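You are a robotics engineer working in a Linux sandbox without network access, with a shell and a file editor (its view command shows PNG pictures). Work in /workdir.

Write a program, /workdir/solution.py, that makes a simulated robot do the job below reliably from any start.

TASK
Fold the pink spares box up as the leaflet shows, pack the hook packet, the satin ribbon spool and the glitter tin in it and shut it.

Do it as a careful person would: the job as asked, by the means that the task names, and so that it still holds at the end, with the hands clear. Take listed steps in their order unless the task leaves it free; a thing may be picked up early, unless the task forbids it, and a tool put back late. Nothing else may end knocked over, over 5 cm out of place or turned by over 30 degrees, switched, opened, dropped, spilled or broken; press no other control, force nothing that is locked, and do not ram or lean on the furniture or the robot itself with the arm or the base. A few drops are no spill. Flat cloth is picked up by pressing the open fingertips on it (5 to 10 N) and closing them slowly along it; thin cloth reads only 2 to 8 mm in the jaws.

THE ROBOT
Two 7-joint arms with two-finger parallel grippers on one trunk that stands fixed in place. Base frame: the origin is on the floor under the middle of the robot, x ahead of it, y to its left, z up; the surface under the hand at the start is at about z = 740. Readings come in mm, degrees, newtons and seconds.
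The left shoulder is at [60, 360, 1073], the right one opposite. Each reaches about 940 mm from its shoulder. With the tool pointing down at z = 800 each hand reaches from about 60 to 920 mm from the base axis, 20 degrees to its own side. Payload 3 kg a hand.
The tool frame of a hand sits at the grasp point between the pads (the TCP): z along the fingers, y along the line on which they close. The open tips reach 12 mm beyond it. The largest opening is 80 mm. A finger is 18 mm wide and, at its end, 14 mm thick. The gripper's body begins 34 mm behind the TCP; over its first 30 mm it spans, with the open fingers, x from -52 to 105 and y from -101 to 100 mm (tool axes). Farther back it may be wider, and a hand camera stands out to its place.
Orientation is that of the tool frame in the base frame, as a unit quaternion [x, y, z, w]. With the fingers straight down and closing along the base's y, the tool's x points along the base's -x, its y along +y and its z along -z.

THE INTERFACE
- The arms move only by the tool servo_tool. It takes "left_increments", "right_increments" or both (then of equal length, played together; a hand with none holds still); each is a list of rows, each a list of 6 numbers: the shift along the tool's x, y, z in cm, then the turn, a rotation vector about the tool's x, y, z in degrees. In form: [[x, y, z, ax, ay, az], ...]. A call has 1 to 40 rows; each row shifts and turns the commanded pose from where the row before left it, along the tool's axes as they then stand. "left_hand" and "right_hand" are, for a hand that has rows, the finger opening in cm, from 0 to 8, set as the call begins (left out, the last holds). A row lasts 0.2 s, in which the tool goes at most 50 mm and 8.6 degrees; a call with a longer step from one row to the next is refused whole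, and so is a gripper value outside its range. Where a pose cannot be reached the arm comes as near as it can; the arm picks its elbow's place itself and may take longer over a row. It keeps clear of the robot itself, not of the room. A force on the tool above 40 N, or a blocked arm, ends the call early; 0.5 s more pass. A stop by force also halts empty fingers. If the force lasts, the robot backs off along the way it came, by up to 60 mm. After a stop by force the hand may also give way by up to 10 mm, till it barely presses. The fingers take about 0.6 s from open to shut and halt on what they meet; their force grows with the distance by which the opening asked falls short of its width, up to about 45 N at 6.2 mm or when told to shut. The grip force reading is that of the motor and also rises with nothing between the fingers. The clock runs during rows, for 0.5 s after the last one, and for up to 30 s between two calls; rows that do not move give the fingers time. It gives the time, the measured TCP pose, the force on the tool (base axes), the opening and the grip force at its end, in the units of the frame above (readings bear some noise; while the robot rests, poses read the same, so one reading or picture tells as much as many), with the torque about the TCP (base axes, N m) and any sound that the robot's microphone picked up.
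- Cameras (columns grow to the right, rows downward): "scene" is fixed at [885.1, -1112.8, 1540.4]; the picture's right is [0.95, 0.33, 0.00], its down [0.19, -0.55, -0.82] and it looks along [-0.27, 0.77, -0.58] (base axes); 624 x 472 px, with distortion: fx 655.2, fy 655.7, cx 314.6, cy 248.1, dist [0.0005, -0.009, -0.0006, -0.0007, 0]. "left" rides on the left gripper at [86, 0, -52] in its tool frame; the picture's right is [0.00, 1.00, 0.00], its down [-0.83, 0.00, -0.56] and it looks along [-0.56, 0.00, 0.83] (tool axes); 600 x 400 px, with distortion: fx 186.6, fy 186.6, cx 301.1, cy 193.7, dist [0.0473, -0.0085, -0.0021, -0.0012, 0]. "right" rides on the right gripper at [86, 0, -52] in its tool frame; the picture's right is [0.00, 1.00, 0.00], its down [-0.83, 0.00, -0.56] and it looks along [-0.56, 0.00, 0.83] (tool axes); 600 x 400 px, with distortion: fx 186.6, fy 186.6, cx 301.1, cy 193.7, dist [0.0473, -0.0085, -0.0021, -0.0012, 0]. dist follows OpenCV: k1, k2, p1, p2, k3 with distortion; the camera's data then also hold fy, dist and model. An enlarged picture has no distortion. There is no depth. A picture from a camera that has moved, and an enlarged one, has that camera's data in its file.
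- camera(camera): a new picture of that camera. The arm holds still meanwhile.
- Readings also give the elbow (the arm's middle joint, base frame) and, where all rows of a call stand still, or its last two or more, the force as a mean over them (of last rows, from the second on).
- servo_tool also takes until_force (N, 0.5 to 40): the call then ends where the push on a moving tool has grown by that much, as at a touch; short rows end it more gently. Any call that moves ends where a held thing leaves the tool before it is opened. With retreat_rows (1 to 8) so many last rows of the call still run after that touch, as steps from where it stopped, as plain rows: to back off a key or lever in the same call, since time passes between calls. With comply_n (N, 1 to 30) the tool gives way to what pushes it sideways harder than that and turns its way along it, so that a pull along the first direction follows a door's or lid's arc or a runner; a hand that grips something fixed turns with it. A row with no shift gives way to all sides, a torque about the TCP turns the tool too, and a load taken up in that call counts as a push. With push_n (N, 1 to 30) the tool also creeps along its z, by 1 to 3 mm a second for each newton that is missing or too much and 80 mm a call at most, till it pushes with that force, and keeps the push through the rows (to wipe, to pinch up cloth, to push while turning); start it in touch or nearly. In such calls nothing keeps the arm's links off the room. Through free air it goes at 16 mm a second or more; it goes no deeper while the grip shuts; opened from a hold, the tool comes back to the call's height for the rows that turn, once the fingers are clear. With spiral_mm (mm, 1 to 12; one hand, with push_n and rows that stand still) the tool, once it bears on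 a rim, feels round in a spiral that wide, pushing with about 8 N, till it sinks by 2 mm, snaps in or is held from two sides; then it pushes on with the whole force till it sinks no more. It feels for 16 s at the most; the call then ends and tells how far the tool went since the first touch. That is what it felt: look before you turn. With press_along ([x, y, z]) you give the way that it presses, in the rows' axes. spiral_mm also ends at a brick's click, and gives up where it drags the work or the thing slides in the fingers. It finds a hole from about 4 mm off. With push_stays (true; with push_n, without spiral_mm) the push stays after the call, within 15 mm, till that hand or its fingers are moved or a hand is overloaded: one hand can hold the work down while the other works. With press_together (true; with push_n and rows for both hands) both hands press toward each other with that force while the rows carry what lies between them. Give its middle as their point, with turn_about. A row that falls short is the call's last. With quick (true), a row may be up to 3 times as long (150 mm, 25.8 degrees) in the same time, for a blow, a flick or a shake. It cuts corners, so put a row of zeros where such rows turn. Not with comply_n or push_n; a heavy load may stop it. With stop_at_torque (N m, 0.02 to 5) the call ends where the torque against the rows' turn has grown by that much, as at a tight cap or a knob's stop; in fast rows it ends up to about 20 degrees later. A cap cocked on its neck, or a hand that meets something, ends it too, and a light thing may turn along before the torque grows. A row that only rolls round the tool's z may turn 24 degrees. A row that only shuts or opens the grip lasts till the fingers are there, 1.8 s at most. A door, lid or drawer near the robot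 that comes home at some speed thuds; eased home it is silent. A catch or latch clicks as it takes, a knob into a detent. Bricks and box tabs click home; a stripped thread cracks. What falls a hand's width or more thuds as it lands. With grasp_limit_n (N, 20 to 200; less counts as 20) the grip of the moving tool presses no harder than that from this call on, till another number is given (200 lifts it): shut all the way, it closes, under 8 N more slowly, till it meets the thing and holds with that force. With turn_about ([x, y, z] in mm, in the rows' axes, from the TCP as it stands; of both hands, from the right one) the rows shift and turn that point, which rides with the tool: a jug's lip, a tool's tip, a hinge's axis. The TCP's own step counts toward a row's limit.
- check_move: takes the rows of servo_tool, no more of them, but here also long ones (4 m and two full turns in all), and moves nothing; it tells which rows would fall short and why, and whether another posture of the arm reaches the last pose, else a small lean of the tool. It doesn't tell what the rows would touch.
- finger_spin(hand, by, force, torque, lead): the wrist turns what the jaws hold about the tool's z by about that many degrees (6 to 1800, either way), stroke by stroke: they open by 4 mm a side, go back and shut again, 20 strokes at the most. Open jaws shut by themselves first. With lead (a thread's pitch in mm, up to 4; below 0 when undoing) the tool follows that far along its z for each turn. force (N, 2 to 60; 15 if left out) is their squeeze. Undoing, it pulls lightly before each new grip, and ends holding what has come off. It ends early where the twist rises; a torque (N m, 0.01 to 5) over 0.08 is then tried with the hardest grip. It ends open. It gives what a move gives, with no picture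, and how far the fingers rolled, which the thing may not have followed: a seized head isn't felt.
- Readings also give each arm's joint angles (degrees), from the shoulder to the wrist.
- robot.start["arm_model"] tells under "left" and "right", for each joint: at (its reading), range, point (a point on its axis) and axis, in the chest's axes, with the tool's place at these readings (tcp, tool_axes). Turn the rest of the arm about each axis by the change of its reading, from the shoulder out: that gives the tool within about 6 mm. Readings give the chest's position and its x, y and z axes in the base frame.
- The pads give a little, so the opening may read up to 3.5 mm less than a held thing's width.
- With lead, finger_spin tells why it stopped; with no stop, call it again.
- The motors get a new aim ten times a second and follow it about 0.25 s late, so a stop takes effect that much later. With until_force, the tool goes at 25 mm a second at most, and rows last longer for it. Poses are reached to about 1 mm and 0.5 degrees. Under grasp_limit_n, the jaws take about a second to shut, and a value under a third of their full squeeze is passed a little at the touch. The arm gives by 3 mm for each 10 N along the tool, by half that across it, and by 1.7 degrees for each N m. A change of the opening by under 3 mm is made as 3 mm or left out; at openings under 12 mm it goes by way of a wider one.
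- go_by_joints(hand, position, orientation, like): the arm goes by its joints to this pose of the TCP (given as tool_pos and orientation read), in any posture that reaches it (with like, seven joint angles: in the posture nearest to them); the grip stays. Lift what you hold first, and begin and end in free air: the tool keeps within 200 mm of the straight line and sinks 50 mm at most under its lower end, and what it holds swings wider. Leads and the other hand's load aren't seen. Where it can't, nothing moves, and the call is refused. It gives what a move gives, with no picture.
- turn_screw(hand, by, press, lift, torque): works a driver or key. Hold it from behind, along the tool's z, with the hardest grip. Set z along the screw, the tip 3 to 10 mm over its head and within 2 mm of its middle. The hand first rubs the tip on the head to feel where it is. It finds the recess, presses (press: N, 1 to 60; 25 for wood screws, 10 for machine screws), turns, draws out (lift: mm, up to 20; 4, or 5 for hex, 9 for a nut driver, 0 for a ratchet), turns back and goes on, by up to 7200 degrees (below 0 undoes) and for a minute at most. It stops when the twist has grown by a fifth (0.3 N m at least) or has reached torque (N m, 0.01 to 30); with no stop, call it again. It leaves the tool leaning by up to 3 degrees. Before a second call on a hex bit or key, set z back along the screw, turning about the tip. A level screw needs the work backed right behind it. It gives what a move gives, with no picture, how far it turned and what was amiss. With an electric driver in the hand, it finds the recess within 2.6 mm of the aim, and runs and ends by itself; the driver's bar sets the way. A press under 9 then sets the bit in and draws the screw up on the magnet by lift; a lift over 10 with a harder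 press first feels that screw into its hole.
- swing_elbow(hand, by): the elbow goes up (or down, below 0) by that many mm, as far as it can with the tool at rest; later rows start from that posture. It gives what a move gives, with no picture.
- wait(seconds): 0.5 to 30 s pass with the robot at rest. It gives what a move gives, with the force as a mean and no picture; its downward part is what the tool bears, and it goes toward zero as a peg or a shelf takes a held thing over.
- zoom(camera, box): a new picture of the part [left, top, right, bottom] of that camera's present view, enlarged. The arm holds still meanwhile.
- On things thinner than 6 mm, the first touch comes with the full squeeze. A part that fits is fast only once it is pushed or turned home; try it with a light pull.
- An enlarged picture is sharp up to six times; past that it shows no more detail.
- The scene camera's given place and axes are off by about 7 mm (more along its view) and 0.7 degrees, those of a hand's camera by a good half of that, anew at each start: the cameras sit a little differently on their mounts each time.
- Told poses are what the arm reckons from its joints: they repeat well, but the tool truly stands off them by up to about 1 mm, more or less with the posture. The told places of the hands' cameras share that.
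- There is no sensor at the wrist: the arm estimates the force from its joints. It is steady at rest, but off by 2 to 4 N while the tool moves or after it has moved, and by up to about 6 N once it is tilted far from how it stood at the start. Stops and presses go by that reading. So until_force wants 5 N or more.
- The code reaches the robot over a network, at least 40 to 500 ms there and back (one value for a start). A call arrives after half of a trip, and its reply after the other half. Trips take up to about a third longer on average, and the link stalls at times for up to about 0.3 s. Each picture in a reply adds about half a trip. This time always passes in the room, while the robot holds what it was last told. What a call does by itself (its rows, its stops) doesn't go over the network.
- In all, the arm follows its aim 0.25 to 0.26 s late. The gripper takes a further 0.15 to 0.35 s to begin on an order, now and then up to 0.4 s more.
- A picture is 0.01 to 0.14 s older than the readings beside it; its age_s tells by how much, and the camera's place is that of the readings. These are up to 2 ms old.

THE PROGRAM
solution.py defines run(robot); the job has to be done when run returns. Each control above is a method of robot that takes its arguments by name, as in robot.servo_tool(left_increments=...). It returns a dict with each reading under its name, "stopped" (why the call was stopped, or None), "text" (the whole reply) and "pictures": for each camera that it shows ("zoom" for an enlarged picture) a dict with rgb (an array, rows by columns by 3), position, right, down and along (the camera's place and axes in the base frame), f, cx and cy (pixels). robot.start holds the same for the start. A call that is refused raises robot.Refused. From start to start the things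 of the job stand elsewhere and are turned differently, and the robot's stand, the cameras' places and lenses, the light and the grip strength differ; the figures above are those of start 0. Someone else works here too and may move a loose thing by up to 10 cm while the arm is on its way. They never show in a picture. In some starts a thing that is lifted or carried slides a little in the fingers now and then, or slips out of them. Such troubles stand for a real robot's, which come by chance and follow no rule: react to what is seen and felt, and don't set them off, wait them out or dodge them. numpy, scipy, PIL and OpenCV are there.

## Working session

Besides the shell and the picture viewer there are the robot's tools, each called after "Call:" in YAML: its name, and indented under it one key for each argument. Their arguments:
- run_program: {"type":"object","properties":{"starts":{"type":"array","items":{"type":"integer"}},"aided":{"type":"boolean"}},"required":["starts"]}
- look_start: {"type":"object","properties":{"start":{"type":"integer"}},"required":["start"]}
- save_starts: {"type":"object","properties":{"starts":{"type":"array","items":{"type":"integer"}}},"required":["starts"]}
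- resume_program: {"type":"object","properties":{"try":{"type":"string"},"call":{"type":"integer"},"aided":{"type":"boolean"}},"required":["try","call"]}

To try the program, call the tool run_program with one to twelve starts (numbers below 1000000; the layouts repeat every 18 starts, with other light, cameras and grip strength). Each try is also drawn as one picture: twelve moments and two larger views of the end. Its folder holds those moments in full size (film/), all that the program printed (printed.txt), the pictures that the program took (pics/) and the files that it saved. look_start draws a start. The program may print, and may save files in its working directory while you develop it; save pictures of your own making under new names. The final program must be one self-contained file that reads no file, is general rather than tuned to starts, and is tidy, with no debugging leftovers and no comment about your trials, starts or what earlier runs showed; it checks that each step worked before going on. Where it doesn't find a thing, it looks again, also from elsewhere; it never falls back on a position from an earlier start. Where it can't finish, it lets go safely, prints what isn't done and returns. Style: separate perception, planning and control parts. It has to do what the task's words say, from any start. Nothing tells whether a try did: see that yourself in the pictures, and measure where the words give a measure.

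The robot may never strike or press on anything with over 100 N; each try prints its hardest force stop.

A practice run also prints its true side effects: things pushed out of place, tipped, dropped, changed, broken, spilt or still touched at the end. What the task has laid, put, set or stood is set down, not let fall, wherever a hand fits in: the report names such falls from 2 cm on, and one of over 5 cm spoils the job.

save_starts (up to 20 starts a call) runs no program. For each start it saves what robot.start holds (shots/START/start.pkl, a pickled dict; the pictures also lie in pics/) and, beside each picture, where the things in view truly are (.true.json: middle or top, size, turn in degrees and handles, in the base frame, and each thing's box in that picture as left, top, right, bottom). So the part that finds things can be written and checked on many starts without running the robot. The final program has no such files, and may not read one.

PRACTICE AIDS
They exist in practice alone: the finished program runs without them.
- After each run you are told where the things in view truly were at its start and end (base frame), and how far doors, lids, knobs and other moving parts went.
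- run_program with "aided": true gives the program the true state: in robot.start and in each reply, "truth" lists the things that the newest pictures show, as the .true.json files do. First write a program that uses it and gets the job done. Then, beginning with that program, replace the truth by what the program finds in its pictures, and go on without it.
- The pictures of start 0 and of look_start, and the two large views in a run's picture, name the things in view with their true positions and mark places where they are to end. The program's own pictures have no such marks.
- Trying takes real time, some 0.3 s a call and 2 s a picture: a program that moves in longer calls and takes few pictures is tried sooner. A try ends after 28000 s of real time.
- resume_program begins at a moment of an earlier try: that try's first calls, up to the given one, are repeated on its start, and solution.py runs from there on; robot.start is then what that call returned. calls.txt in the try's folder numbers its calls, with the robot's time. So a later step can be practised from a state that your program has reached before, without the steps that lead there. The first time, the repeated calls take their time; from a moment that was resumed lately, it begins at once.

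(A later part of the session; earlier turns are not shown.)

```bash
cd /workdir && cat src/c_plan.py | head -430
```

```text
# ======================================================================== planning: strokes
# A stroke is a list of legs; a leg is one servo call. All poses are in the box frame.

Key = namedtuple('Key', 'p R angles')                       # a pose, and the creases as they stand by then
Leg = namedtuple('Leg', 'keys opening options', defaults=(None, {}))
Way = namedtuple('Way', 'cost legs')                        # one way of making a stroke

HOVER = 125.0
WIDE = 80.0
RIM = 54.5


class Crease:
    """A level crease, and the stretch of card beyond it. Angles count from the table."""

    def __init__(self, hinge, out, length):
        self.hinge, self.out, self.length, self.along = hinge, out, length, np.cross(out, Z)

    @classmethod
    def of(cls, name, shift=0.0):
        panel = PANELS[name]
        return cls(panel.hinge + shift * np.cross(panel.out, Z), panel.out, ((panel.outline - panel.hinge) @ panel.out).max())

    def direction(self, angle):
        return self.out * np.cos(np.radians(angle)) + Z * np.sin(np.radians(angle))

    def face(self, angle, radius):
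        """The point of the card's outer face at this radius."""
        return self.hinge + radius * self.direction(angle) - CARD / 2 * self.direction(angle + 90)


def key(point, R, spot, angles):
    """The pose that brings a spot of the hand (tool frame) to a point."""
    return Key(point - R @ spot, R, angles)


def moved(k, shift):
    return Key(k.p + shift, k.R, k.angles)


def raised(k, height):
    return moved(k, height * Z)


def low_corner(R):
    """Where along the tool's x the fingertips are lowest."""
    return -HALF_PAD * np.sign(R[2, 0]) if abs(R[2, 0]) > 0.02 else 0.0


def hold_ways(places, headings, leans, opening=WIDE, height=CARD, force=28):
    """Ways to press the box on the table with both fingertips."""
    ways = []
    for (x, y), angle, lean in itertools.product(places, headings, leans):
        R = pointing_down(heading(angle))
        R = leaned(R, R[:, 0], lean)
        down = key(vec(x, y, height), R, vec(low_corner(R), 0, TIP), None)
        keys = [moved(raised(down, 14), -gap * R[:, 2]) for gap in (HOVER - 14, 36, 16)] + [raised(down, h) for h in (14, 5, 0)]
        ways.append(Way(abs(lean) / 20, [Leg(keys, opening, {'hold': force})]))
    return ways


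def view_ways(target, headings, height, lean=0):
    """Ways to hold a hand's camera over a point, with the camera to the side of these headings."""
    ways = []
    for (rank, angle), ahead in itertools.product(enumerate(headings), (70, 20, 120)):
        R = leaned(pointing_down(heading(angle - 90)), heading(angle), lean)
        ways.append(Way(rank / 2 + abs(ahead - 70) / 50, [Leg([Key(target + ahead * heading(angle) + height * Z, R, {})], WIDE)]))
    return ways


class Pusher:
    """A flat of a fingertip that faces a crease from outside: the pad of the outer finger, or the flanks of both."""

    def __init__(self, crease, flip, sway, folded, opening=0):
        self.crease, self.flip, self.folded, self.opening = crease, flip, folded, opening
        self.upright = leaned(pointing_down(flip * (crease.out if opening else crease.along)), crease.along, sway)
        self.thickness = FINGER if opening else 2 * HALF_PAD

    def at(self, point, tilt, angle):
        R = leaned(self.upright, self.crease.out, tilt)
        if self.opening:
            return key(point, R, vec(low_corner(R), self.flip * self.opening / 2, TIP), self.folded(angle))
        return key(point, R, vec(-HALF_PAD * np.sign(R[:, 0] @ self.crease.out), 0, TIP), self.folded(angle))

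    def by_edge(self, tilt, steps):
        """Keys at (distance out, height) from the foot of the flat panel's edge."""
        edge = self.crease.face(0, self.crease.length)
        return [self.at(edge + out * self.crease.out + height * Z, tilt, 0) for out, height in steps]

    def push(self, angle, tilt, depth):
        """The key that has the card at an angle: up to about upright by its edge, beyond that by its face."""
        crease = self.crease
        if angle < 90 - tilt:
            point = crease.face(angle, crease.length) - depth * (rot(crease.along, -tilt) @ Z)
        else:
            point = crease.face(angle, crease.length - depth)
            point = point - max(self.thickness * np.sin(np.radians(angle + tilt - 180)), 0) * crease.direction(angle + 90)
        return self.at(point, tilt, angle)


def prise_ways(name, angles, shifts, squeeze, peaks):
    """Ways to take a flat panel up by friction on its edge, and again with a lower bite, so that the crease keeps a bend."""
    ways = []
    for shift, flip, sway, opening in itertools.product(shifts, (1, -1), (0, 10, -10), (WIDE, 62)):
        pad = Pusher(Crease.of(name, shift), flip, sway, lambda angle: {**angles, name: angle}, opening)
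        tilt = np.degrees((CARD + 1.1) / opening)       # just enough for the inner finger to clear the card
        by_edge = partial(pad.by_edge, tilt)
        push, again = ({'push': -force * pad.crease.out} for force in (squeeze, squeeze - 4))
        first, second = ([pad.push(a, tilt, 1.5) for a in np.linspace(0, top, rows + 1)[1:]] for top, rows in zip(peaks, (6, 9)))
        legs = [Leg(by_edge([(30, HOVER), (7, 22)]), opening), Leg(by_edge([(7, 8), (7, 2), (7, 0), (4, -0.5), (1, -0.5)])),
                Leg(by_edge([(1, -0.5)]) * 7, None, push), Leg(first, None, push),
                Leg(by_edge([(3, 19), (11, 12), (11, 3), (9, 0), (5, -0.3), (3, -0.3)])),
                Leg(by_edge([(3, -0.3)]) * 6, None, again), Leg(second, None, {**again, 'dwell': 2}),
                Leg(by_edge([(-5, 21), (3, 16), (10, 16), (18, 45), (30, HOVER)]))]
        ways.append(Way(abs(sway) / 8 + abs(shift - shifts[0]) / 60 + (WIDE - opening) ** 2 / 250, legs))
    return ways


def buckle_ways(angles):
    """Ways to fold the inner wall over with one pad. A hard squeeze along the card makes its own crease give, not the one beside it."""
    ways = []
    for shift, flip, sway, lean in itertools.product((0, 8, -8), (1, -1), (0, 8, -8), (10, 22)):
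        pad = Pusher(Crease.of('inner', shift), flip, sway, lambda angle: {**angles, 'inner': angle}, WIDE)
        tilt = np.degrees((CARD + 1.1) / WIDE)
        by_edge = partial(pad.by_edge, tilt)
        feel, hard, eased = ({'push': -force * pad.crease.out} for force in (10, 28, 16))

        def arc(steps):
            return [pad.push(a, np.interp(a, (60, 110), (tilt, lean)), np.interp(a, (60, 90), (1.5, 14))) for a in steps]

        back = arc(np.linspace(140, 66, 7)[1:])
        legs = [Leg(by_edge([(10, HOVER), (7, 22)]), WIDE), Leg(by_edge([(7, 8), (7, 2), (7, 0), (4, -0.5), (1, -0.5)])),
                Leg(by_edge([(1, -0.5)]) * 4, None, feel), Leg(by_edge([(1, -1.5)]) * 5, None, hard), Leg(arc(np.linspace(6, 36, 6)), None, hard),
                Leg(arc([36, 36, *np.linspace(36, 60, 6)]), None, eased), Leg(arc(np.linspace(68, 140, 13)), None, {'dwell': 5}),
                Leg(back + [moved(back[-1], 10 * pad.crease.out + height * Z) for height in (10, 45, HOVER - 30)])]
        ways.append(Way(abs(sway) / 8 + abs(shift) / 30 + lean / 40, legs))
    return ways


def overfold_ways(name, angles, shifts, peak, force):
    """Ways to push a raised panel over and press it down, so that it springs back to about upright."""
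    ways = []
    for shift, flip, lean in itertools.product(shifts, (1, -1), (12, 22)):
        flank = Pusher(Crease.of(name, shift), flip, 0, lambda angle: {**angles, name: angle})
        crease = flank.crease

        def arc(steps):
            return [flank.push(a, np.interp(a, (35, 75), (2, lean)), min(9, crease.face(a, crease.length)[2] - 3.5)) for a in steps]

        low = max(angles.get(name, 0) - 14, 12)
        start = moved(arc([low])[0], 9 * crease.out)
        press = -force * crease.direction(90 - (180 - peak) / 2)
        back = arc(np.linspace(peak, 70, 7)[1:])
        legs = [Leg([raised(start, HOVER), raised(start, 25), raised(start, 6), start], 0),
                Leg(arc(np.linspace(low, peak, 22)), None, {'press': press} if force else {'dwell': 5}),
                Leg(back + [raised(back[-1], 45), raised(back[-1], HOVER - 30)])]
        ways.append(Way(abs(lean - 12) / 20 + abs(shift - shifts[0]) / 60, legs))
    return ways


def inner_ways(angles):
    """Ways to fold the inner wall over, from flat or from where an earlier stroke has left it."""
    bend = angles.get('inner', 0) + angles.get('top', 0)
    return buckle_ways(angles) if bend < 13 else overfold_ways('inner', {**angles, 'top': 0, 'inner': bend}, (0, 20, -20), 140, 0)


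def outside(name, state, y, x=0.0):
    """Where a point of a panel's outer face, given as on the flat blank, is in this state."""
    R, t = panel_frames(state)[name]
    return R @ vec(x, y, 0) + t


def swing_ways(angles):
    """Ways to stand the back wall up by pushing the far end of the lid from behind."""
    ways = []
    crease = Crease(PANELS['back'].hinge, Y, 174.5)
    for x, flip, tilt in itertools.product((0, 30, -30), (1, -1), (33, 25, 42)):
        flank = Pusher(Crease(crease.hinge + x * X, Y, crease.length), flip, 0, lambda angle: {**angles, 'back': angle})

        def arc(steps):
            return [flank.push(a, np.interp(a, (55, 90), (tilt, 20)), np.interp(a, (25, 90), (16, 13))) for a in steps]

        up, down = arc(np.linspace(angles['back'], 89, 16)), arc(np.linspace(89, 46, 8)[1:])
        start, end = moved(up[0], 22 * Y), moved(down[-1], 16 * Y)
        above = moved(start, -60 * start.R[:, 2])
        legs = [Leg([raised(above, 30), above, start], 0), Leg(up, None, {'dwell': 6}), Leg(down + [end, raised(end, 60)])]
        ways.append(Way(abs(x) / 60 + abs(tilt - 33) / 15, legs))
    return ways


def shut_ways(angles):
    """Ways to swing the lid over with the rear finger, tuck its flap in with the front one and press it home."""
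    ways = []
    back, lid, flap = (angles.get(name, 0) for name in ('back', 'lid', 'flap'))
    for x, flip in itertools.product((0, 20, -20, 40, -40), (1, -1)):
        def tool(tilt):
            return leaned(pointing_down(flip * Y), Y, tilt)

        def rear(back, lid, depth, tilt, opening, gap=0.0, flap=flap):
            state = {**angles, 'back': back, 'lid': lid, 'flap': flap}
            point = outside('lid', state, 241 - depth, x)
            if back + lid < 90 - tilt:
                point = outside('lid', state, 241, x) + depth * tool(tilt)[:, 2]
            return key(point + gap * flip * tool(tilt)[:, 1], tool(tilt), vec(0, flip * opening / 2, TIP), state)

        def front(back, lid, flap, radius=32):
            state = {**angles, 'back': back, 'lid': lid, 'flap': flap}
            tip = outside('flap', state, 241 + radius, x)
            along = unit(outside('lid', state, 118) - outside('lid', state, 241))
            foot = outside('lid', state, 241, x) + np.cross(X, along)
            foot = foot + along * ((tip - foot) @ along)
            span = foot + along * np.sqrt(66 ** 2 - ((tip - foot) ** 2).sum()) - tip
            return key(tip, tool(-np.degrees(np.arctan2(span[2], span[1]))), vec(0, -flip * 33, TIP), state)

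        start = rear(back, lid, 11, 46, WIDE, 22)
        above = moved(start, -60 * start.R[:, 2])
        stand = [rear(a, lid, np.interp(a, (45, 90), (11, 20)), np.interp(a, (45, 90), (46, 20)), WIDE) for a in np.linspace(back, 90, 10)]
        over = [rear(90, a, np.interp(a, (5, 50), (20, 38)), 20, WIDE) for a in np.linspace(lid, 58, 15)[1:]]
        tuck = [front(*step) for step in ((90, 60, flap), (89, 61, flap + 8), (87, 63, 70), (86, 65, 80), (85, 66, 90), (85, 67, 99), (85, 68, 107),
                                          (85, 70, 111), (85, 73, 111), (85, 76, 111, 30), (85, 79, 110, 25), (85, 82, 106, 20), (85, 85, 95, 14))]
        held = tuck[-1].p + tuck[-1].R @ vec(0, flip * 33, TIP)
        clear = key(held, tool(0), vec(0, flip * WIDE / 2, TIP), tuck[-1].angles)
        home = [rear(85, a, 62, np.interp(a, (86, 92), (0, 10)), WIDE, flap=90) for a in np.linspace(87, 95, 6)]
        legs = [Leg([raised(above, 30), above, start], WIDE), Leg(stand + over), Leg(tuck[:1] * 2, 66), Leg(tuck[1:]), Leg([clear], WIDE),
                Leg(home, None, {'release': True, 'dwell': 1}), Leg([raised(home[-1], h) for h in (0, 6, 14, 30, 90)])]
        ways.append(Way(abs(x) / 60, legs))
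    return ways


def steer_legs(name, spot, reach, flip, states, back, dwell):
    """Grips a standing panel at a spot, the fingers along reach (both as on the flat blank), and steers it."""
    held = np.column_stack([np.cross(flip * Z, reach), flip * Z, reach])

    def at(state, short=0.0):
        R, t = panel_frames(state)[name]
        return Key(R @ (spot - short * reach) + t, R @ held, state)

    start, end = at(states[0]), at(back[-1])
    return [Leg([raised(at(states[0], 35), 60), at(states[0], 35), start], 34), Leg([start], 0, {'grasp_limit_n': 20}),
            Leg([at(s) for s in states[1:]], None, {'dwell': dwell}), Leg([at(s) for s in back]), Leg([end], 30),
            Leg([at(back[-1], 35), raised(at(back[-1], 35), 60)])]


def ear_ways(name, angles, peak=147):
    """Ways to turn an ear inward round its upright crease."""
    panel = PANELS[name]
    sign = np.sign(panel.hinge[0])
    spot = vec(sign * 127, panel.hinge[1] + 42 * panel.out[1], CARD / 2)
    angles = {**angles, panel.parent: min(angles[panel.parent], 87)}
    states = [{**angles, name: a} for a in np.linspace(angles.get(name, 0), peak, 19)]
    back = [{**angles, name: a} for a in np.linspace(peak, 0.6 * peak, 8)[1:]]
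    return [Way(abs(sway) / 10, steer_legs(name, spot, rot(Z, sway) @ (-sign * X), flip, states, back, 4))
            for flip in (1, -1) for sway in (0, 12, -12)]


def rolled(angles, front, top, inner):
    return {**angles, 'front': front, 'top': top, 'inner': inner}


def lift_front_ways(angles):
    """Ways to raise the front wall some way by the upright inner wall."""
    bend = vec(angles['top'], angles['inner'])
    states = [rolled(angles, front, *bend * min((112 - front) / bend.sum(), 1)) for front in np.linspace(angles.get('front', 0), 48, 13)]
    return [Way(abs(sway) / 10 + abs(x) / 60, steer_legs('inner', vec(x, -163, CARD / 2), rot(Z, sway) @ Y, flip, states, states[-2:6:-2], 3))
            for flip in (1, -1) for x in (0, 25, -25, 50, -50) for sway in (0, 12, -12)]


def lift_back_ways(angles):
    """Ways to raise the back wall and the lid some way by a wing."""
    states = [{**angles, 'back': back} for back in np.linspace(angles.get('back', 0), 60, 16)]
    return [Way(abs(sway - 26) / 10, steer_legs(name, vec(sign * 111, 185, CARD / 2), rot(Z, sign * sway) @ (-sign * X), flip, states, states[-2:6:-2], 4))
            for name, sign in (('wing+', 1), ('wing-', -1)) for flip in (1, -1) for sway in (26, 18, 32)]


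def roll_front_ways(angles):
    """Ways to stand the front wall up with one pad, roll the inner wall over the ears with the other and press it home."""
    # The tip of the outer pad (y, z), the tilt of the hand, its opening, and the inner crease by then.
    closing = [(-71, 50, 38, 66, 95), (-71, 50, 38, 56, 95), (-71, 50, 38, 46, 95), (-71, 50, 38, 36, 95)]
    sinking = [(-70.5, 48, 34, 36, 95), (-70, 46, 30, 36, 95), (-70, 44, 27, 36, 95), (-70, 42, 24, 36, 100), (-70, 40, 22, 36, 105)]
    pinching = [(-70, 35, 17, 30, 120), (-70, 30, 12, 24, 135), (-69.5, 24, 6, 18, 150), (-69, 16, 0, 14, 170)]
    knuckle = 51 + 7 * np.cos(np.radians(angles['top']))
    closing, sinking, pinching = ([(y, z - (58 - knuckle) * (z - 16) / 34, *rest) for y, z, *rest in steps] for steps in (closing, sinking, pinching))
    ways = []
    for flip, x, sway in itertools.product((1, -1), (0, 25, -25, 48, -48), (0, 12, -12)):
        def at(y, z, tilt, opening, roll, front=88):
            R = leaned(leaned(pointing_down(-flip * Y), X, sway * min(tilt / 20, 1)), -Y, tilt)
            return key(vec(x, y, z), R, vec(0, flip * opening / 2, TIP), rolled(angles, front, 0, roll))

        def behind(front, gap=0.0):
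            slope, steep = np.radians(front), np.radians(max(front, 62))
            y, z = vec(-68, 1.5) + knuckle * vec(-np.cos(slope), np.sin(slope)) + 10.5 * vec(np.cos(steep), -np.sin(steep))
            return at(y - gap, z, np.interp(front, (20, 60), (28, 38)), WIDE, 100, front)

        start = behind(angles['front'], 14)
        legs = [Leg([raised(start, 90), raised(start, 20), start], WIDE), Leg([behind(a) for a in np.linspace(angles['front'], 87, 14)])]
        legs += [Leg([at(*step)], step[3], {'grasp_limit_n': 200}) for step in closing]
        legs += [Leg([at(*step) for step in sinking], None, {'dwell': 1})]
        legs += [Leg([at(*step)] * 2, step[3]) for step in pinching]
        pinch = legs[-1].keys[-1]
        legs += [Leg([pinch] * 4, 8, {'snap': Y}), Leg([raised(pinch, 10), raised(pinch, HOVER - 15)])]
        ways.append(Way(abs(sway) / 10 + abs(x) / 60, legs))
    return ways


def move_ways(angles, shift, turn):
    """Ways to slide the box over the table: by a side wall once that is held fast, else under two fingertips."""
    shares = np.linspace(0, 1, int(max(np.linalg.norm(shift) / 7, abs(turn) / 3)) + 2)

    def along(grip):
        return [Key(rot(Z, share * turn) @ grip.p + share * shift, rot(Z, share * turn) @ grip.R, {}) for share in shares]

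    ways = []
    if angles.get('front', 0) > 80:
        for side, y, flip, sway in itertools.product((1, -1), (-10, -30, 15), (1, -1), (0, 15, -15)):
            grip = Key(vec(side * 86.3, y, 42), leaned(pointing_down(flip * X), Y, sway), angles)
            keys = along(grip)
            legs = [Leg([raised(grip, HOVER - 30), raised(grip, 20), grip], 36), Leg([grip], 0, {'grasp_limit_n': 20}), Leg(keys),
                    Leg(keys[-1:], 36), Leg([raised(keys[-1], HOVER - 30)])]
            ways.append(Way(abs(y + 10) / 40 + abs(sway) / 10, legs))
    else:
        for cost, (down,) in hold_ways([(0, 0), (0, 50), (0, 105)], range(0, 360, 45), (0, 15, -15)):
            keys, push = along(down.keys[-1]), {'push': -14 * Z}
            legs = [Leg([k._replace(angles=angles) for k in down.keys], WIDE), Leg(keys[:1] * 3, None, push), Leg(keys, None, push),
                    Leg([raised(keys[-1], h) for h in (6, 16, HOVER)])]
            ways.append(Way(cost + abs(down.keys[-1].p[1]) / 100, legs))
    return ways


# A grip on a thing: the side of its outline that the jaws close across (0 its length, 1 its width) and the hand's lean.
Grip = namedtuple('Grip', 'across lean')
Slot = namedtuple('Slot', 'cost thing closing')
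GRIP_HEIGHT = 12.0
# For each grip on the packet, where the things go in the box and the heading along which the jaws close there.
SLOTS = ({PACKET: (-12, 33, 0), SPOOL: (-14, -20, 0), TIN: (48, 2, 90)},
         {PACKET: (43, 1, 90), SPOOL: (-21, 28, 15), TIN: (-25, -25, 165)})


def gripping(foot, closing, lean, angles):
    R = pointing_down(heading(closing))
    return key(foot + GRIP_HEIGHT * Z, leaned(R, R[:, 0], lean), (TIP - 5) * Z, angles)


def pick_ways(box, thing, grip):
    """Ways to take a thing up from the table."""
    width = SHAPES[thing.name][grip.across]
    closings = thing.yaw - box.yaw + 90 * grip.across + np.arange(0, 360, 180 if thing.name == PACKET else 10)
    ways = []
    for closing, play in itertools.product(closings, (20, 11)):
        down = gripping(box.from_world(thing.foot), closing, grip.lean, box.angles)
        above = [moved(raised(down, 14), -gap * down.R[:, 2]) for gap in (95, 40, 12)]
        legs = [Leg(above, width + play), Leg([raised(down, 14), down], None, {'until_force': 14}), Leg([down], 0, {'grasp_limit_n': 24}),
                Leg([raised(down, 14), above[1], moved(above[1], -35 * down.R[:, 2])])]
        ways.append(Way(abs(grip.lean) / 8 + (play < 20), legs))
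    return ways


def fetch_ways(box, thing, shift):
    """Ways to draw a thing over the table under the fingertips."""
    ways, push = [], {'push': -10 * Z}
    for cost, (down,) in hold_ways([box.from_world(thing.foot)[:2]], range(0, 360, 15), (0, -25, -40, -52), 8, THING_HEIGHT):
        down = [k._replace(angles=box.angles) for k in down.keys]
        keys = [moved(down[-1], share * shift @ box.R) for share in np.linspace(0, 1, 8)]
        legs = [Leg(down, 8), Leg(keys[:1] * 3, None, push), Leg(keys, None, push),
                Leg([raised(keys[-1], 6), raised(keys[-1], 16), moved(raised(keys[-1], 25), -70 * keys[-1].R[:, 2])])]
        ways.append(Way(cost, legs))
    return ways


def free_slots(names, layout, packed):
    """Places (in the box's frame) and closing headings for the first of some things that leave room for the jaws and for the rest, the best first."""
    name, (x, y, wanted) = names[0], SLOTS[layout][names[0]]
    across = layout if name == PACKET else 0
    shifts = np.array(list(itertools.product(range(-96, 97, 3), range(-60, 61, 3), [0])))
    feet, slots = vec(x, y, CARD) + shifts, []

    def inside(points, low, high):
        return np.minimum(points[..., :2] - low, high - points[..., :2]).min((1, 2))

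    for turn in [0] if name == PACKET else range(-90, 90, 15):
        closing, half = wanted + turn, SHAPES[name][across] / 2
        tips, shanks = (feet[:, None] + np.array(list(itertools.product(np.outer((1, -1), half + out).flat, (-HALF_PAD, 0, HALF_PAD), [0]))) @ rot(Z, closing).T
                        for out in (vec(4.5, 18.5), vec(30.5)))
        body = feet[:, None] + Thing(name, np.zeros(3), closing - 90 * across).outline()
        gaps = [other.beyond_outline(part).min(1) for other in packed for part in (tips, body)]
        slack = np.min(gaps + [inside(shanks, (-85, -58), vec(85, 61.5)), inside(body, (-81, -54), vec(81, 61.5))], 0)
        costs = np.linalg.norm(shifts, axis=1) / 20 + abs(turn) / 60 + shortfall(slack, 1, 9)
        slots.append(Slot(costs.min(), Thing(name, feet[costs.argmin()], closing - 90 * across), closing))
    slots = sorted(slots, key=lambda slot: slot.cost)[:5]
    if names[1:]:
        slots = [slot._replace(cost=slot.cost + free_slots(names[1:], layout, [*packed, slot.thing])[0].cost) for slot in slots]
    return sorted(slots, key=lambda slot: slot.cost)


def place_ways(angles, grip, slots):
    """Ways to set a thing down in the box. The hand leans less there, to clear the rim, so the thing may touch with an edge first."""
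    ways, tilt = [], np.radians(0.65 * abs(grip.lean))
    for (cost, thing, closing), flip, short in itertools.product(slots, (0, 180), (0, 3, 6)):
        width, depth = np.roll(SHAPES[thing.name][:2], grip.across)
        higher = GRIP_HEIGHT * (np.cos(tilt) - 1) + depth / 2 * np.sin(tilt) + short
        down = gripping(thing.foot + higher * Z, closing + flip, 0.35 * grip.lean, angles)
        legs = [Leg([raised(down, 85), raised(down, 55)], width), Leg([raised(down, h) for h in (30, 12, 4, 0)]),
                Leg([down] * 2, width + 9), Leg([raised(down, h) for h in (15, 50, 110)])]
        ways.append(Way(cost - slots[0].cost + short / 3, legs))
    return ways


# ======================================================================== planning: the steps of the leaflet

class Stroke(namedtuple('Stroke', 'what ways holds creases least leaves')):
    """What a hand does while the other holds the box, and the angles at which it should leave the creases."""

    def done(self, box):
        return sum(box.angles.get(name, 0) for name in self.creases) >= self.least


ROUND = range(0, 360, 45)
LEANS = (0, 18, -18, -31, -39)
ON_BACK = hold_ways([(x, 104) for x in (-52, 0, 52)], (90, 270), (0, 10, -10), force=24)
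ON_LID = hold_ways([(x, 160) for x in (-25, 0, 25)], (0, 180), (0, 15, -15))
ON_RIM = hold_ways([(x, -62) for x in (-25, 0, 25)], (0, 180), (0, 15, -15, 28, -28), 60, RIM)
ASTRIDE_RIM = hold_ways([(x, -62) for x in (-66, -33, 0, 33, 66)], ROUND, (0, 18, -18, 33, -33, 45, -45), 0, RIM, 20)
ON_CORNER = hold_ways([(x, -71) for x in (-82, 82)], range(0, 360, 15), (45, -45), 0, RIM, 20)


def raising(name, holds, shifts, prise, overfold, least, leaves):
    """Prises a panel up (with a force, to two angles) and folds it over (to an angle, then with a force)."""
    return [Stroke(f'prise up the {name}', lambda angles: prise_ways(name, angles, shifts, *prise), holds, [name], 5, {name: 16}),
            Stroke(f'fold the {name} over', lambda angles: overfold_ways(name, angles, shifts, *overfold), holds, [name], least, leaves)]
```

```bash
cd /workdir && cat src/c_plan.py | tail -n +431; cat src/d_ctrl.py
```

```text
def side_step(tag, sign):
    holds = hold_ways([(-sign * x, 0) for x in (15, 35, 52)], (60, 90, 120, 240, 270, 300), (0, 12, -12, 24, -24, 36, -36), 56)
    leaves = {'side' + tag: 87, 'front ear' + tag: -29, 'back ear' + tag: -29}
    return raising('side' + tag, holds, (0, 22, -22, 42, -42), (13.5, (32, 35)), (140, 26), 76, leaves)


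def ear_step(name, holds):
    return [Stroke(f'turn the {name} in', partial(ear_ways, name), holds, [name], 68, {name: 85})]


def front_step():
    return [Stroke('fold the inner wall over', inner_ways, ON_BACK, ['inner', 'top'], 60, {'inner': 78, 'top': 6, 'front': 0}),
            Stroke('lift the front wall', lift_front_ways, ON_BACK, ['front'], 13, {'front': 20}),
            Stroke('roll the inner wall in', roll_front_ways, ON_BACK + [Way(cost + 8, legs) for cost, legs in ON_LID], ['front'], 82, LOCKED)]


def wing_step(tag, sign):
    holds = hold_ways([(-sign * x, y) for x in (18, 42) for y in (150, 190)], range(0, 360, 30), LEANS, 50)
    return raising('wing' + tag, holds, (0, 12, -12), (12, (35, 38)), (157, 0), 85, {'wing' + tag: 90})


def flap_step():
    holds = hold_ways([(x, 170) for x in (-44, 0, 44)], range(0, 360, 30), LEANS, 50)
    holds += hold_ways([(x, 146) for x in (-44, 44)], (45, 75, 105, 135, 225, 255, 285, 315), LEANS, 50)
    return raising('flap', holds, (0, 45, -45), (13, (35, 38)), (104, 0), 48, {'flap': 57})


def folding_steps():
    """Rows of strokes, in order. Panels that face each other are all prised up before any of them stands in the way."""
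    both = (('+', 1), ('-', -1))
    sides, lid_parts = [side_step(*side) for side in both], [wing_step(*side) for side in both] + [flap_step()]
    on_lid = {sign: hold_ways([(-sign * x, y) for x, y in ((0, 215), (45, 215), (45, 180))], ROUND, LEANS, 50) for _, sign in both}
    back = [Stroke('lift the back wall', lift_back_ways, ASTRIDE_RIM, ['back'], 15, {'back': 23}),
            Stroke('stand the back wall up', swing_ways, ASTRIDE_RIM, ['back'], 31, {'back': 38})]
    front = front_step()
    later = [*[ear_step('back ear' + tag, ON_RIM + on_lid[sign]) for tag, sign in both], lid_parts[0][:1], lid_parts[1][:1], *lid_parts[::-1], back]
    return [sides[0][:1], *sides[::-1], *[ear_step('front ear' + tag, ON_LID + ON_BACK) for tag, _ in both], front,
            *[front[-1:] + strokes for strokes in later]]        # should the front wall spring open, it is rolled in again first


SHUT = [Stroke('shut the lid', shut_ways, ON_CORNER, ['lid'], 84, {'back': 88, 'lid': 93, 'flap': 86, 'back ear+': 90, 'back ear-': 90})]


# ======================================================================== planning: arms

Choice = namedtuple('Choice', 'cost hand legs postures')
Pair = namedtuple('Pair', 'cost work hold')
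Transfer = namedtuple('Transfer', 'cost grip pick slots')
Route = namedtuple('Route', 'first elbow rest')             # poses (given as postures), the posture to take after them, more poses
SWIVELS = (0, 35, -25)
FORBIDDEN = 100
COMFORTABLE = 11
MOVES = sorted([(length * heading(angle), turn) for length in (0, 40, 85, 140) for angle in (ROUND if length else [0])
                for turn in (0, 20, -20, 40, -40)][1:], key=lambda move: np.linalg.norm(move[0]) + 2.5 * abs(move[1]))


def shortfall(gap, least, wanted):
    """A cost that grows as a gap falls below the wanted one, and forbids it under the least."""
    return np.where(gap < least, FORBIDDEN + least - gap, 4 * (np.maximum(wanted - gap, 0) / (wanted - least)) ** 2)


def held_keys(way):
    """The keys of a stroke during which the other hand holds the box."""
    return [k for leg in itertools.takewhile(lambda leg: 'release' not in leg.options, way.legs) for k in leg.keys]


def distinct_states(keys):
    """The creases at the first and last of some keys, and between them wherever they differ much from all before."""
    states = [keys[0].angles, keys[-1].angles]
    for k in sorted(keys, key=lambda k: -sum(k.angles.values())):
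        if all(max(abs(angle - state.get(name, 0)) for name, angle in k.angles.items()) > 12 for state in states):
            states.append(k.angles)
    return states


def like(choice, ways):
    """The ways in which the hand is turned about as in a choice."""
    return [way for way in ways if (way.legs[0].keys[0].R * choice.legs[0].keys[0].R).sum() > 2.85]


def openings(way):
    """The opening of the jaws at each key."""
    widths = itertools.accumulate((leg.opening for leg in way.legs), lambda last, new: last if new is None else new)
    return [width for width, leg in zip(widths, way.legs) for _ in leg.keys]


class Planner:
    """Chooses among ways, hands and postures those that keep clear of limits, card, room and the other arm."""

    def __init__(self, start):
        self.arms = {hand: Arm(start, hand) for hand in HANDS}
        self.room = None
        self.failures = []      # choices that have gone wrong; those like them are avoided

    def rate(self, hand, box, ways, states=None, but=None):
        """All ways in all elbow swivels: their choices, and the balls that the arm sweeps."""
        arm = self.arms[hand]
        keys = [[k for leg in way.legs for k in leg.keys] for way in ways]
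        local, turned = np.array([[k.p for k in row] for row in keys]), np.array([[k.R for k in row] for row in keys])
        p, R = box.to_world(local), box.R @ turned
        fingers = p[:, :, None] + finger_balls(np.array([openings(way) for way in ways])) @ R.transpose(0, 1, 3, 2)
        palm = p[:, :, None] + HAND_BALLS[:, :3] @ R.transpose(0, 1, 3, 2)
        spread = [0]
        for i in range(1, p.shape[1]):
            if i == p.shape[1] - 1 or np.abs(p[:, i] - p[:, spread[-1]]).max() > 12 or p[0, i, 2] < p[0, i + 1, 2] - 8:
                spread.append(i)

        cost = np.array([way.cost for way in ways], float)
        for failure in filter(None, self.failures):
            first = failure.legs[0].keys[0]
            cost += 6 * (failure.hand == hand) * (np.linalg.norm(local[:, 0] - first.p, axis=1) < 20) * ((turned[:, 0] * first.R).sum((1, 2)) > 2.95)
        card = np.inf
        for i in spread:
            bulk, radii = box.from_world(palm[:, i]), HAND_RADII
            if states:
                bulk, radii = np.concatenate([bulk, box.from_world(fingers[:, i, :4])], 1), np.concatenate([radii, FINGER_RADII[:4]])
            for angles in [keys[0][i].angles] if states is None else states if i == spread[-1] else states[:2]:
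                card = np.minimum(card, (distance_to_card(bulk, angles) - radii).min(1))
        cost += shortfall(card, -1, 7) + shortfall((self.room.distance(fingers[:, spread], but) - FINGER_RADII).min((1, 2)), -1, 7)
        cost += shortfall((self.room.distance(palm[:, spread], but) - HAND_RADII).min((1, 2)), 3, 25)
        if 'hold' in ways[0].legs[0].options:
            cost += shortfall(self.room.on_table(fingers[:, -1, 4:]).min(1), -15, 15)
        tips = fingers[:, :, 4:]        # those at the height of the table could catch on its edge
        cost += np.minimum(shortfall(np.where(tips[..., 2] < TABLE_Z + 10.5, self.room.on_table(tips), np.inf).min((1, 2)), 2, 20), 15)

        hopeful = np.argsort(cost)[:max(1, (cost < FORBIDDEN).sum())]
        chosen, swivel = np.tile(hopeful, len(SWIVELS)), np.repeat(SWIVELS, len(hopeful))
        q, first_miss = arm.postures(p[chosen, 0], R[chosen, 0], swivel)
        path, misses = arm.track(p[chosen], R[chosen], q)
        miss = np.maximum(misses.max(1), first_miss)
        balls = np.stack([arm.balls(path[:, i]) for i in spread], 1)
        links, radii = balls[:, :, len(HAND_RADII):], ARM_RADII[len(HAND_RADII):]
        cost = cost[chosen] + np.abs(swivel) / 50 + np.where(miss > 1.5, FORBIDDEN + miss, 0) + shortfall(arm.margin(path).min(1), 3, 18)
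        cost += shortfall((balls[..., 2] - ARM_RADII).min((1, 2)) - box.origin[2], 21, 30)
        cost += shortfall((self.room.distance(links) - radii).min((1, 2)), 5, 35)
        held = np.array(spread) < len(held_keys(ways[0]))
        return [Choice(c, hand, ways[i].legs, q) for c, i, q in zip(cost, chosen, path)], balls[:, held]

    def ranked(self, hand, box, ways, **options):
        """The choices that are not forbidden (or else the least bad one), the best first, with their sweeps."""
        choices, balls = self.rate(hand, box, ways, **options)
        costs = np.array([c.cost for c in choices])
        order = np.argsort(costs)[:max(1, (costs < FORBIDDEN).sum())]
        return [choices[i] for i in order], balls[order]

    def alone(self, box, ways, hands=HANDS, **options):
        return min((self.ranked(hand, box, ways, **options)[0][0] for hand in hands), key=lambda c: c.cost)

    def pair(self, box, works, holds, present=None, limit=FORBIDDEN):
        """The best stroke together with the best hold for the other hand. A present hold is kept if it serves."""
        states = distinct_states(held_keys(works[0]))
        best = Pair(limit, None, None)
        for strokes, sweeps in sorted((self.ranked(hand, box, works) for hand in HANDS), key=lambda found: found[0][0].cost):
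            if strokes[0].cost - 3 * (present is not None) > best.cost:
                continue
            grips, stands = self.ranked(other(strokes[0].hand), box, holds, states=states)
            costs = np.array([c.cost - 3 * (present is not None and c.legs is present.legs and c.hand == present.hand) for c in grips])
            for stroke, sweep in zip(strokes[:60], sweeps):
                if stroke.cost + costs.min() >= best.cost:
                    break
                hopeful, total = np.arange(len(grips)), stroke.cost + costs
                for part in (sweep[[sweep[:, 0, 2].argmin()]], sweep[::4], sweep):
                    hopeful = hopeful[total < best.cost]
                    total = stroke.cost + costs[hopeful] + 2 * shortfall(gap_between(part, stands[hopeful, -1]), 4, 18)
                if any('release' in leg.options for leg in stroke.legs):
                    total += 2 * shortfall(np.minimum(*(gap_between(sweep[-1:], stands[hopeful, i]) for i in (0, 1))), 5, 20)
                if len(hopeful) and total.min() < best.cost:
                    best = Pair(total.min(), stroke, grips[hopeful[total.argmin()]])
        return best

    def beside(self, box, works, hand, others):
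        """The best stroke for a hand while the other arm stands in a given posture."""
        strokes, sweeps = self.ranked(hand, box, works)
        stand = self.arms[other(hand)].balls(others[None])
        costs = [c.cost + 2 * shortfall(gap_between(sweep, stand)[0], 2, 20) for c, sweep in zip(strokes[:60], sweeps)]
        return strokes[np.argmin(costs)]._replace(cost=min(costs))

    def strain(self, box, strokes, limit=np.inf):
        """By how much a row of strokes is harder than is comfortable, counted up to a limit."""
        boxes = itertools.accumulate(strokes[:-1], lambda box, stroke: box.changed(stroke.leaves), initial=box)
        total = 0.0
        for stroke, state in reversed(list(zip(strokes, boxes))):
            total += max(self.pair(state, stroke.ways(state.angles), stroke.holds, limit=min(limit - total + COMFORTABLE, FORBIDDEN)).cost - COMFORTABLE, 0)
            if total >= limit - 1e-6:
                return limit
        return total

    def may_move(self, box, shift, turn):
        """Whether the box can slide that way without touching anything or leaving the table."""
        card = np.concatenate([EDGE_SAMPLES[name][0][::2] @ R.T + t for name, (R, t) in panel_frames(box.angles).items() if name != 'top'])
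        places = [box.changed(shift=share * shift, turn=share * turn) for share in np.linspace(0, 1, 7)]
        gaps = self.room.distance(np.array([place.to_world(card) for place in places]))
        edges = [self.room.on_table(place.to_world(PANELS['base'].outline)).min() for place in places]
        return bool((gaps >= np.minimum(gaps[0] - 1, 9)).all()) and min(edges) >= min(edges[0], 12)

    def better_place(self, box, strain):
        """A move of the box that lowers the strain of what comes next, and the stroke that makes it; None if there is none."""
        least, best, since = strain(box, np.inf) - 3, None, 0
        for shift, turn in MOVES:
            since += best is not None
            if least < 2 or since > 30:
                break
            if self.may_move(box, shift, turn):
                cost = strain(box.changed(shift=shift, turn=turn), min(least, FORBIDDEN / 2))
                if cost < min(least, FORBIDDEN / 2):
                    drag = self.alone(box, move_ways(box.angles, shift, turn))
                    if drag.cost < 2 * COMFORTABLE:
                        least, best = cost - 1, (shift, turn, drag)
        return best

    def transfer(self, box, thing, packed, layout):
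        """The best grip on a thing, with the stroke that picks it up and the places for it in the box."""
        best = Transfer(FORBIDDEN, None, None, None)
        for across in (0, 1) if thing.name == PACKET else (0,):
            slots = free_slots([name for name in SHAPES if name not in packed], across if thing.name == PACKET else layout, packed.values())
            for lean, hand in itertools.product((0, 11, -11, 21, -21, 27, -28, -35), HANDS) if slots[0].cost < FORBIDDEN else ():
                if abs(lean) / 8 < best.cost:
                    grip = Grip(across, lean)
                    pick = self.alone(box, pick_ways(box, thing, grip), (hand,), but=thing.name)
                    if pick.cost < best.cost:
                        place = self.alone(box, place_ways(box.angles, grip, slots), (hand,), states=[box.angles], but=thing.name)
                        best = min(best, Transfer(pick.cost + place.cost, grip, pick, slots), key=lambda found: found.cost)
        return best

    def placing_strain(self, box, packed, layouts):
        """By how much it is harder than is comfortable to set the next thing down in the box."""
        names = [name for name in SHAPES if name not in packed]
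        grips = {layout: Grip(layout * (names[0] == PACKET), 0) for layout in layouts}
        ways = [way for layout, grip in grips.items() for way in place_ways(box.angles, grip, free_slots(names, layout, packed.values()))]
        return max(self.alone(box, ways, states=[box.angles]).cost - COMFORTABLE, 0)

    def better_spot(self, box, thing, packed, layout):
        """A clear shift over the table that makes a thing easy to take, and the stroke that draws it there; None if there is none."""
        def remoteness(shift):
            return np.linalg.norm(shift) / 3 + min(np.linalg.norm(thing.foot + shift - arm.shoulder) for arm in self.arms.values())

        outline = thing.outline() + 5 * Z
        for shift in sorted((length * heading(angle) for length in (35, 70) for angle in range(0, 360, 20)), key=remoteness):
            swept = outline + np.linspace(0, 1, 8)[:, None, None] * shift
            gaps = np.minimum(self.room.distance(swept, thing.name), distance_to_card(box.from_world(swept), box.angles))
< truncated lines 243-270 >
...nimum(self.room.distance(bulk), bulk[..., 2] - box.origin[2]) - radii
        low = bulk[..., 2] < box.origin[2] + 320
        gaps[low] = np.minimum(gaps[low], distance_to_card(box.from_world(bulk[low]), box.angles) + 10 - np.broadcast_to(radii, low.shape)[low])
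        return np.minimum(gaps.min(1), gap_between(self.arms[other(hand)].balls(others[None]), balls)).reshape(q.shape[:-1])

    def detours(self, hand, start, goal):
        """Groups of rows of stops between two postures, the simplest first."""
        arm = self.arms[hand]

        def shifted(q, shift):
            p, R, _, _ = arm.forward(q[None])
            return arm.inverse(p + shift + 50 * unit(arm.shoulder - p[0]), R, q[None], 8)[0][0]

        def rolled_like(q, model):
            return np.append(q[:6], model[6])

        yield [[]]
        up, down = shifted(start, 110 * Z), shifted(goal, 110 * Z)
        yield [[up], [down], [up, down], [rolled_like(down, start), down], [up, rolled_like(up, goal)], [self.park(hand, start)]] + [
            before + [self.park(hand, start, outward), self.park(hand, goal, outward)] + after
            for outward in (0, 30) for before in ([], [up]) for after in ([], [down])]
        for height in (40, 160):
            shifts = [130 * heading(angle) + height * Z for angle in ROUND]
            ups, downs = ([[shifted(q, shift)] for shift in shifts] for q in (start, goal))
            parks = [self.park(hand, start, 15), self.park(hand, goal, 15)]
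            yield ups + downs + [before + after for before, after in zip(ups, downs)] + [before + parks + after for before, after in zip(ups, downs)]

    def route(self, hand, start, goal, others, box):
        """A clear way for an arm to a posture, or None. The servo does not steer the elbow, so that may have to be set on the way."""
        arm, count = self.arms[hand], 30
        if gap_between(arm.balls(goal[None]), self.arms[other(hand)].balls(others[None]))[0] < -2:
            return None
        enough = min(self.clearance(hand, np.array([start, goal]), others, box).min(), 30) - 2
        best, widest = None, min(enough, 4) - 1
        for group in self.detours(hand, start, goal):
            lines = np.array([arm.spread([start, *stops, goal], count) for stops in group])
            p, R = (part.reshape(lines.shape[:2] + part.shape[1:]) for part in arm.forward(lines.reshape(-1, 7))[:2])
            (onward, miss), (backward, back_miss) = arm.track(p, R, lines[:, 0]), arm.track(p[:, ::-1], R[:, ::-1], lines[:, -1])
            backward = backward[:, ::-1]
            before, after, amid = self.clearance(hand, np.array([onward, backward, (onward + backward) / 2]), others, box)
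            before, after = np.where(miss < 4, before, -np.inf), np.where(back_miss[:, ::-1] < 4, after, -np.inf)
            roomy = np.min([before, after, amid], 0) - 25
            switched = np.min([np.minimum.accumulate(before, 1), np.minimum.accumulate(after[:, ::-1], 1)[:, ::-1], roomy], 0)
            plain = [arm.apart(q, goal) < 14 and np.abs(q - goal).max() < 12 for q in onward[:, -1]]
            for i in range(len(group)):
                at = np.argmax(np.minimum(switched[i], enough) + np.minimum(roomy[i], 60) / 60 + np.minimum(np.abs(backward[i, :, 1]), 20) / 4)
                gap = before[i].min() if plain[i] else switched[i, at]
                if gap > widest + 1:
                    best, widest = Route(lines[i], None, None) if plain[i] else Route(lines[i, :at + 1], backward[i, at], lines[i, at:]), gap
                if widest >= enough:
                    return best
        return best

    def out_of_the_way(self, choice, start, idle, may_stay):
        """Where the idle arm should stand for a stroke of the other and the trip to it: parked, or as it does."""
        arm = self.arms[other(choice.hand)]
        sweep = self.arms[choice.hand].balls(np.concatenate([np.linspace(start, choice.postures[0], 12), choice.postures[::3]]))
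        places = np.array([idle] + [self.park(other(choice.hand), idle, outward) for outward in (0, 20, 40, 60)])
        costs = shortfall(gap_between(sweep, arm.balls(places)), 0, 70)
        costs[0] += -0.7 if may_stay else np.inf
        return places[costs.argmin()]


# ======================================================================== control: the hands

GIVE = vec(0.15, 0.15, 0.3)     # how far the tool yields to a force along its axes, in mm/N


def row(a, b):
    """The servo row that leads from one pose to another."""
    turn = Rotation.from_matrix(a[1].T @ b[1]).as_rotvec(degrees=True)
    return np.concatenate([a[1].T @ (b[0] - a[0]) / 10, turn]).tolist()


class Hands:
    """Moves the arms and keeps their latest readings."""

    def __init__(self, robot, planner):
        self.robot, self.planner = robot, planner
        self.reading = dict(robot.start)
        self.aim = {hand: self.pose(hand) for hand in HANDS}
        self.mounts = {hand: np.zeros(len(MOUNT_PLAY)) for hand in HANDS}
        self.holding = None
        self.clicks = 0         # heard since the present stroke began

    def note(self, reply):
        self.clicks += str(reply.get('heard')).count('click')
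        self.reading.update(reply)
        return reply

    def pose(self, hand):
        return tool_pose(self.reading, hand)

    def width(self, hand):
        return self.reading[hand + '_grip_width']

    def joints(self, hand):
        return np.array(self.reading[hand + '_joint angles'], float)

    def force(self, hand):
        return np.array(self.reading[hand + '_ft_force'], float)

    def wait(self, seconds):
        self.note(self.robot.wait(seconds=seconds))

    def servo(self, hand, poses, opening=None, step=36, turn=8, **options):
        """Takes a hand through poses (base frame). Tells whether it got to the last one."""
        path = [self.aim[hand]]
        for pose in poses:
            path += between(path[-1], pose, step, turn)
        if opening is not None:
            options[hand + '_hand'] = opening / 10
        done, jolts = 0, 0
        while done < len(path) - 1:
            part = [self.aim[hand]] + path[done + 1:done + 41]
            options[hand + '_increments'] = [row(a, b) for a, b in zip(part, part[1:])]
            reply = self.note(self.robot.servo_tool(**options))
            if reply['stopped'] or any('out of reach' in name for name in reply):
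                self.aim = {each: self.pose(each) if reply['stopped'] or each == hand else self.aim[each] for each in HANDS}
                jolts += 0.25 if 'left the tool' in (reply['stopped'] or '') else 1
                if 'limit' in (reply['stopped'] or ''):
                    self.press_again(other(hand))
                if not reply['stopped'] or 'until_force' in options or jolts > 1:
                    return False
                nearest = np.argmin([np.linalg.norm(p - self.aim[hand][0]) for p, _ in part])
                path = [self.aim[hand]] + between(self.aim[hand], part[nearest], step, turn) + path[done + nearest + 1:]
                done = 0
            else:
                done += len(part) - 1
                self.aim[hand] = part[-1]
        return True

    def travel(self, hand, q, box, pace=60):
        """Takes an arm to a posture by a clear way. Tells whether it got there."""
        arm = self.planner.arms[hand]
        if np.abs(q - self.joints(hand)).max() < 0.3:
            return True
        for _ in range(2):
            route = self.planner.route(hand, self.joints(hand), q, self.joints(other(hand)), box)
            if route is None:
                return False
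            if self.glide(hand, route.first, pace) and (route.elbow is None or self.set_elbow(hand, route.elbow) and self.glide(hand, route.rest, pace)):
                if arm.apart(self.joints(hand), q) < 28:
                    return True
        return False

    def glide(self, hand, line, pace):
        """Takes a hand through the poses of a row of postures."""
        arm = self.planner.arms[hand]
        return len(line) < 2 or self.servo(hand, list(zip(*arm.forward(arm.spread(line)[1:])[:2])), step=pace, turn=pace / 3.75, quick=True)

    def set_elbow(self, hand, q):
        p, R = self.aim[hand]
        try:
            reply = self.note(self.robot.go_by_joints(hand=hand, position=p.tolist(), orientation=Rotation.from_matrix(R).as_quat().tolist(), like=q.tolist()))
        except self.robot.Refused:
            return False
        if reply['stopped']:
            self.aim[hand] = self.pose(hand)
        return not reply['stopped'] and self.planner.arms[hand].apart(self.joints(hand), q) < 28

    def park(self, hand, box):
        q = self.planner.park(hand, self.joints(hand))
        return np.abs(q - self.joints(hand))[[1, 3]].max() < 12 or self.travel(hand, q, box)

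    def bring(self, choice, box, pace=60):
        """Takes a hand to the start of its stroke, after moving the other one if that is idle and in the way."""
        hand, idle = choice.hand, other(choice.hand)
        if self.holding is None:
            aside = self.planner.out_of_the_way(choice, self.joints(hand), self.joints(idle), True)
            if not (self.travel(idle, aside, box) or self.park(hand, box) and self.travel(idle, aside, box)):
                return False
        return self.travel(hand, choice.postures[0], box, pace)

    def can_follow(self, choice, box):
        """Asks the robot whether a stroke is in reach while the other hand holds the box."""
        keys = held_keys(choice)
        poses = [self.aim[choice.hand]] + [box.place(k) for k in keys[::len(keys) // 40 + 1]]
        rows = [row(a, b) for a, b in zip(poses, poses[1:])]
        return 'fall short' not in self.robot.check_move(**{choice.hand + '_increments': rows})['text']

    def follow(self, hand, box, legs):
        """Plays the legs of a stroke. What a push feels of the card shifts the box for the legs after it."""
        self.clicks = 0
        box = box.changed(shift=-vec(*self.mounts[hand][6:], 0) @ box.R)     # as this arm reckons its place
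        if legs[0].opening is not None and abs(legs[0].opening - self.width(hand)) > 8:
            self.servo(hand, [self.aim[hand]], legs[0].opening, grasp_limit_n=200)
        for leg in legs:
            options = dict(leg.options)
            dwell, push, press, snap, release, _ = (options.pop(name, None) for name in ('dwell', 'push', 'press', 'snap', 'release', 'hold'))
            if release:
                self.lift_holder()
            if push is not None:
                push = box.R @ push
                options.update(push_n=float(np.linalg.norm(push)), press_along=(self.aim[hand][1].T @ unit(push)).tolist())
            if not self.servo(hand, [box.place(k) for k in leg.keys], leg.opening, **options):
                return False
            if push is not None:
                shift = self.crept(hand, push)
                if all(k is leg.keys[0] for k in leg.keys):
                    box.origin = box.origin + shift
                    if np.linalg.norm(shift) > 14:
                        return False
            if press is not None:
                self.press(hand, box.R @ press, rows=22)
            if snap is not None:
                self.snap(hand, box.R @ snap)
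            if dwell:
                self.wait(dwell)
        return True

    def snap(self, hand, toward):
        """Presses the pinched front wall down with the palm, rocking the hand a little, till its tabs click and it is right home."""
        (p, R), sunk, bearing, opening, home = self.aim[hand], 0.0, True, 8, 0
        for i in range(18):
            home += self.clicks >= 2
            if home > 2:
                break
            sunk += np.clip((35 - np.linalg.norm(self.force(hand))) / 3.5, -1, 6) if bearing else -2
            before, opening = opening, 14 if home or i >= 6 and i % 3 == 0 else 8       # the pinch itself can keep the wall from sinking
            bearing = self.servo(hand, [(p - sunk * Z, leaned(R, toward, min(i, 4)))] * (2 if i < 3 else 8), None if opening == before else opening)
        self.servo(hand, [(p - (sunk - 5) * Z, R)], 34)
        self.aim[hand] = self.pose(hand)

    def back_off(self, hand, opening=None):
        """Gets a hand clear after a stroke that was cut short."""
        p, R = self.aim[hand] = self.pose(hand)
        if opening is not None:
            self.servo(hand, [(p, R)], opening)
            p, R = self.aim[hand] = self.pose(hand)
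        self.servo(hand, [(p + 8 * Z - gap * R[:, 2], R) for gap in (0, 25, max(TABLE_Z + HOVER - p[2], 40))])

    def crept(self, hand, force):
        """How far a push has taken the hand along its force. The aim is put right by that."""
        p, R = self.aim[hand]
        give = R @ (GIVE * (R.T @ force))
        shift = unit(force) * (unit(force) @ (self.pose(hand)[0] + give - p))
        self.aim[hand] = p + shift, R
        return shift

    def press(self, hand, force, rows, shift=0.0, **options):
        p, R = self.aim[hand]
        self.aim[hand] = p + shift, R
        options[hand + '_increments'] = [row((p, R), self.aim[hand])] + [[0] * 6] * (rows - 1)
        self.note(self.robot.servo_tool(push_n=float(np.linalg.norm(force)), press_along=(R.T @ unit(force)).tolist(), **options))
        self.crept(hand, force)

    def hold(self, box, choice):
        """Presses the box on the table and leaves the push standing."""
        if not self.follow(choice.hand, box, choice.legs):
            return False
        self.holding, self.foothold = choice, self.pose(choice.hand)[0]
        self.press_again(choice.hand)
        return abs(self.pose(choice.hand)[0][2] - box.place(choice.legs[0].keys[-1])[0][2]) < 7

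    def press_again(self, hand):
        """Renews the push of a holding hand. The arm yields sideways under it, and that is taken back."""
        if self.holding is not None and self.holding.hand == hand:
            force = self.holding.legs[0].options['hold']
            self.press(hand, -force * Z, rows=4)
            drift = self.foothold - self.pose(hand)[0] + GIVE[0] * self.force(hand)
            self.press(hand, -force * Z, rows=3, shift=np.clip(drift, -6, 6) * vec(1, 1, 0), push_stays=True)

    def let_go(self, box):
        """Ends a hold. The working hand leaves first, since it may be in the holder's way."""
        if self.holding is not None:
            holder, worker = self.holding.hand, other(self.holding.hand)
            self.travel(worker, self.planner.out_of_the_way(self.holding, self.joints(holder), self.joints(worker), False), box)
            self.lift_holder()

    def lift_holder(self):
        if self.holding is not None:
            hand, self.holding = self.holding.hand, None
            p, R = self.aim[hand]
            self.servo(hand, [(p + height * Z - gap * R[:, 2], R) for height, gap in ((5, 0), (16, 0), (16, 16), (16, HOVER - 14))])
            self.aim[hand] = self.pose(hand)
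```

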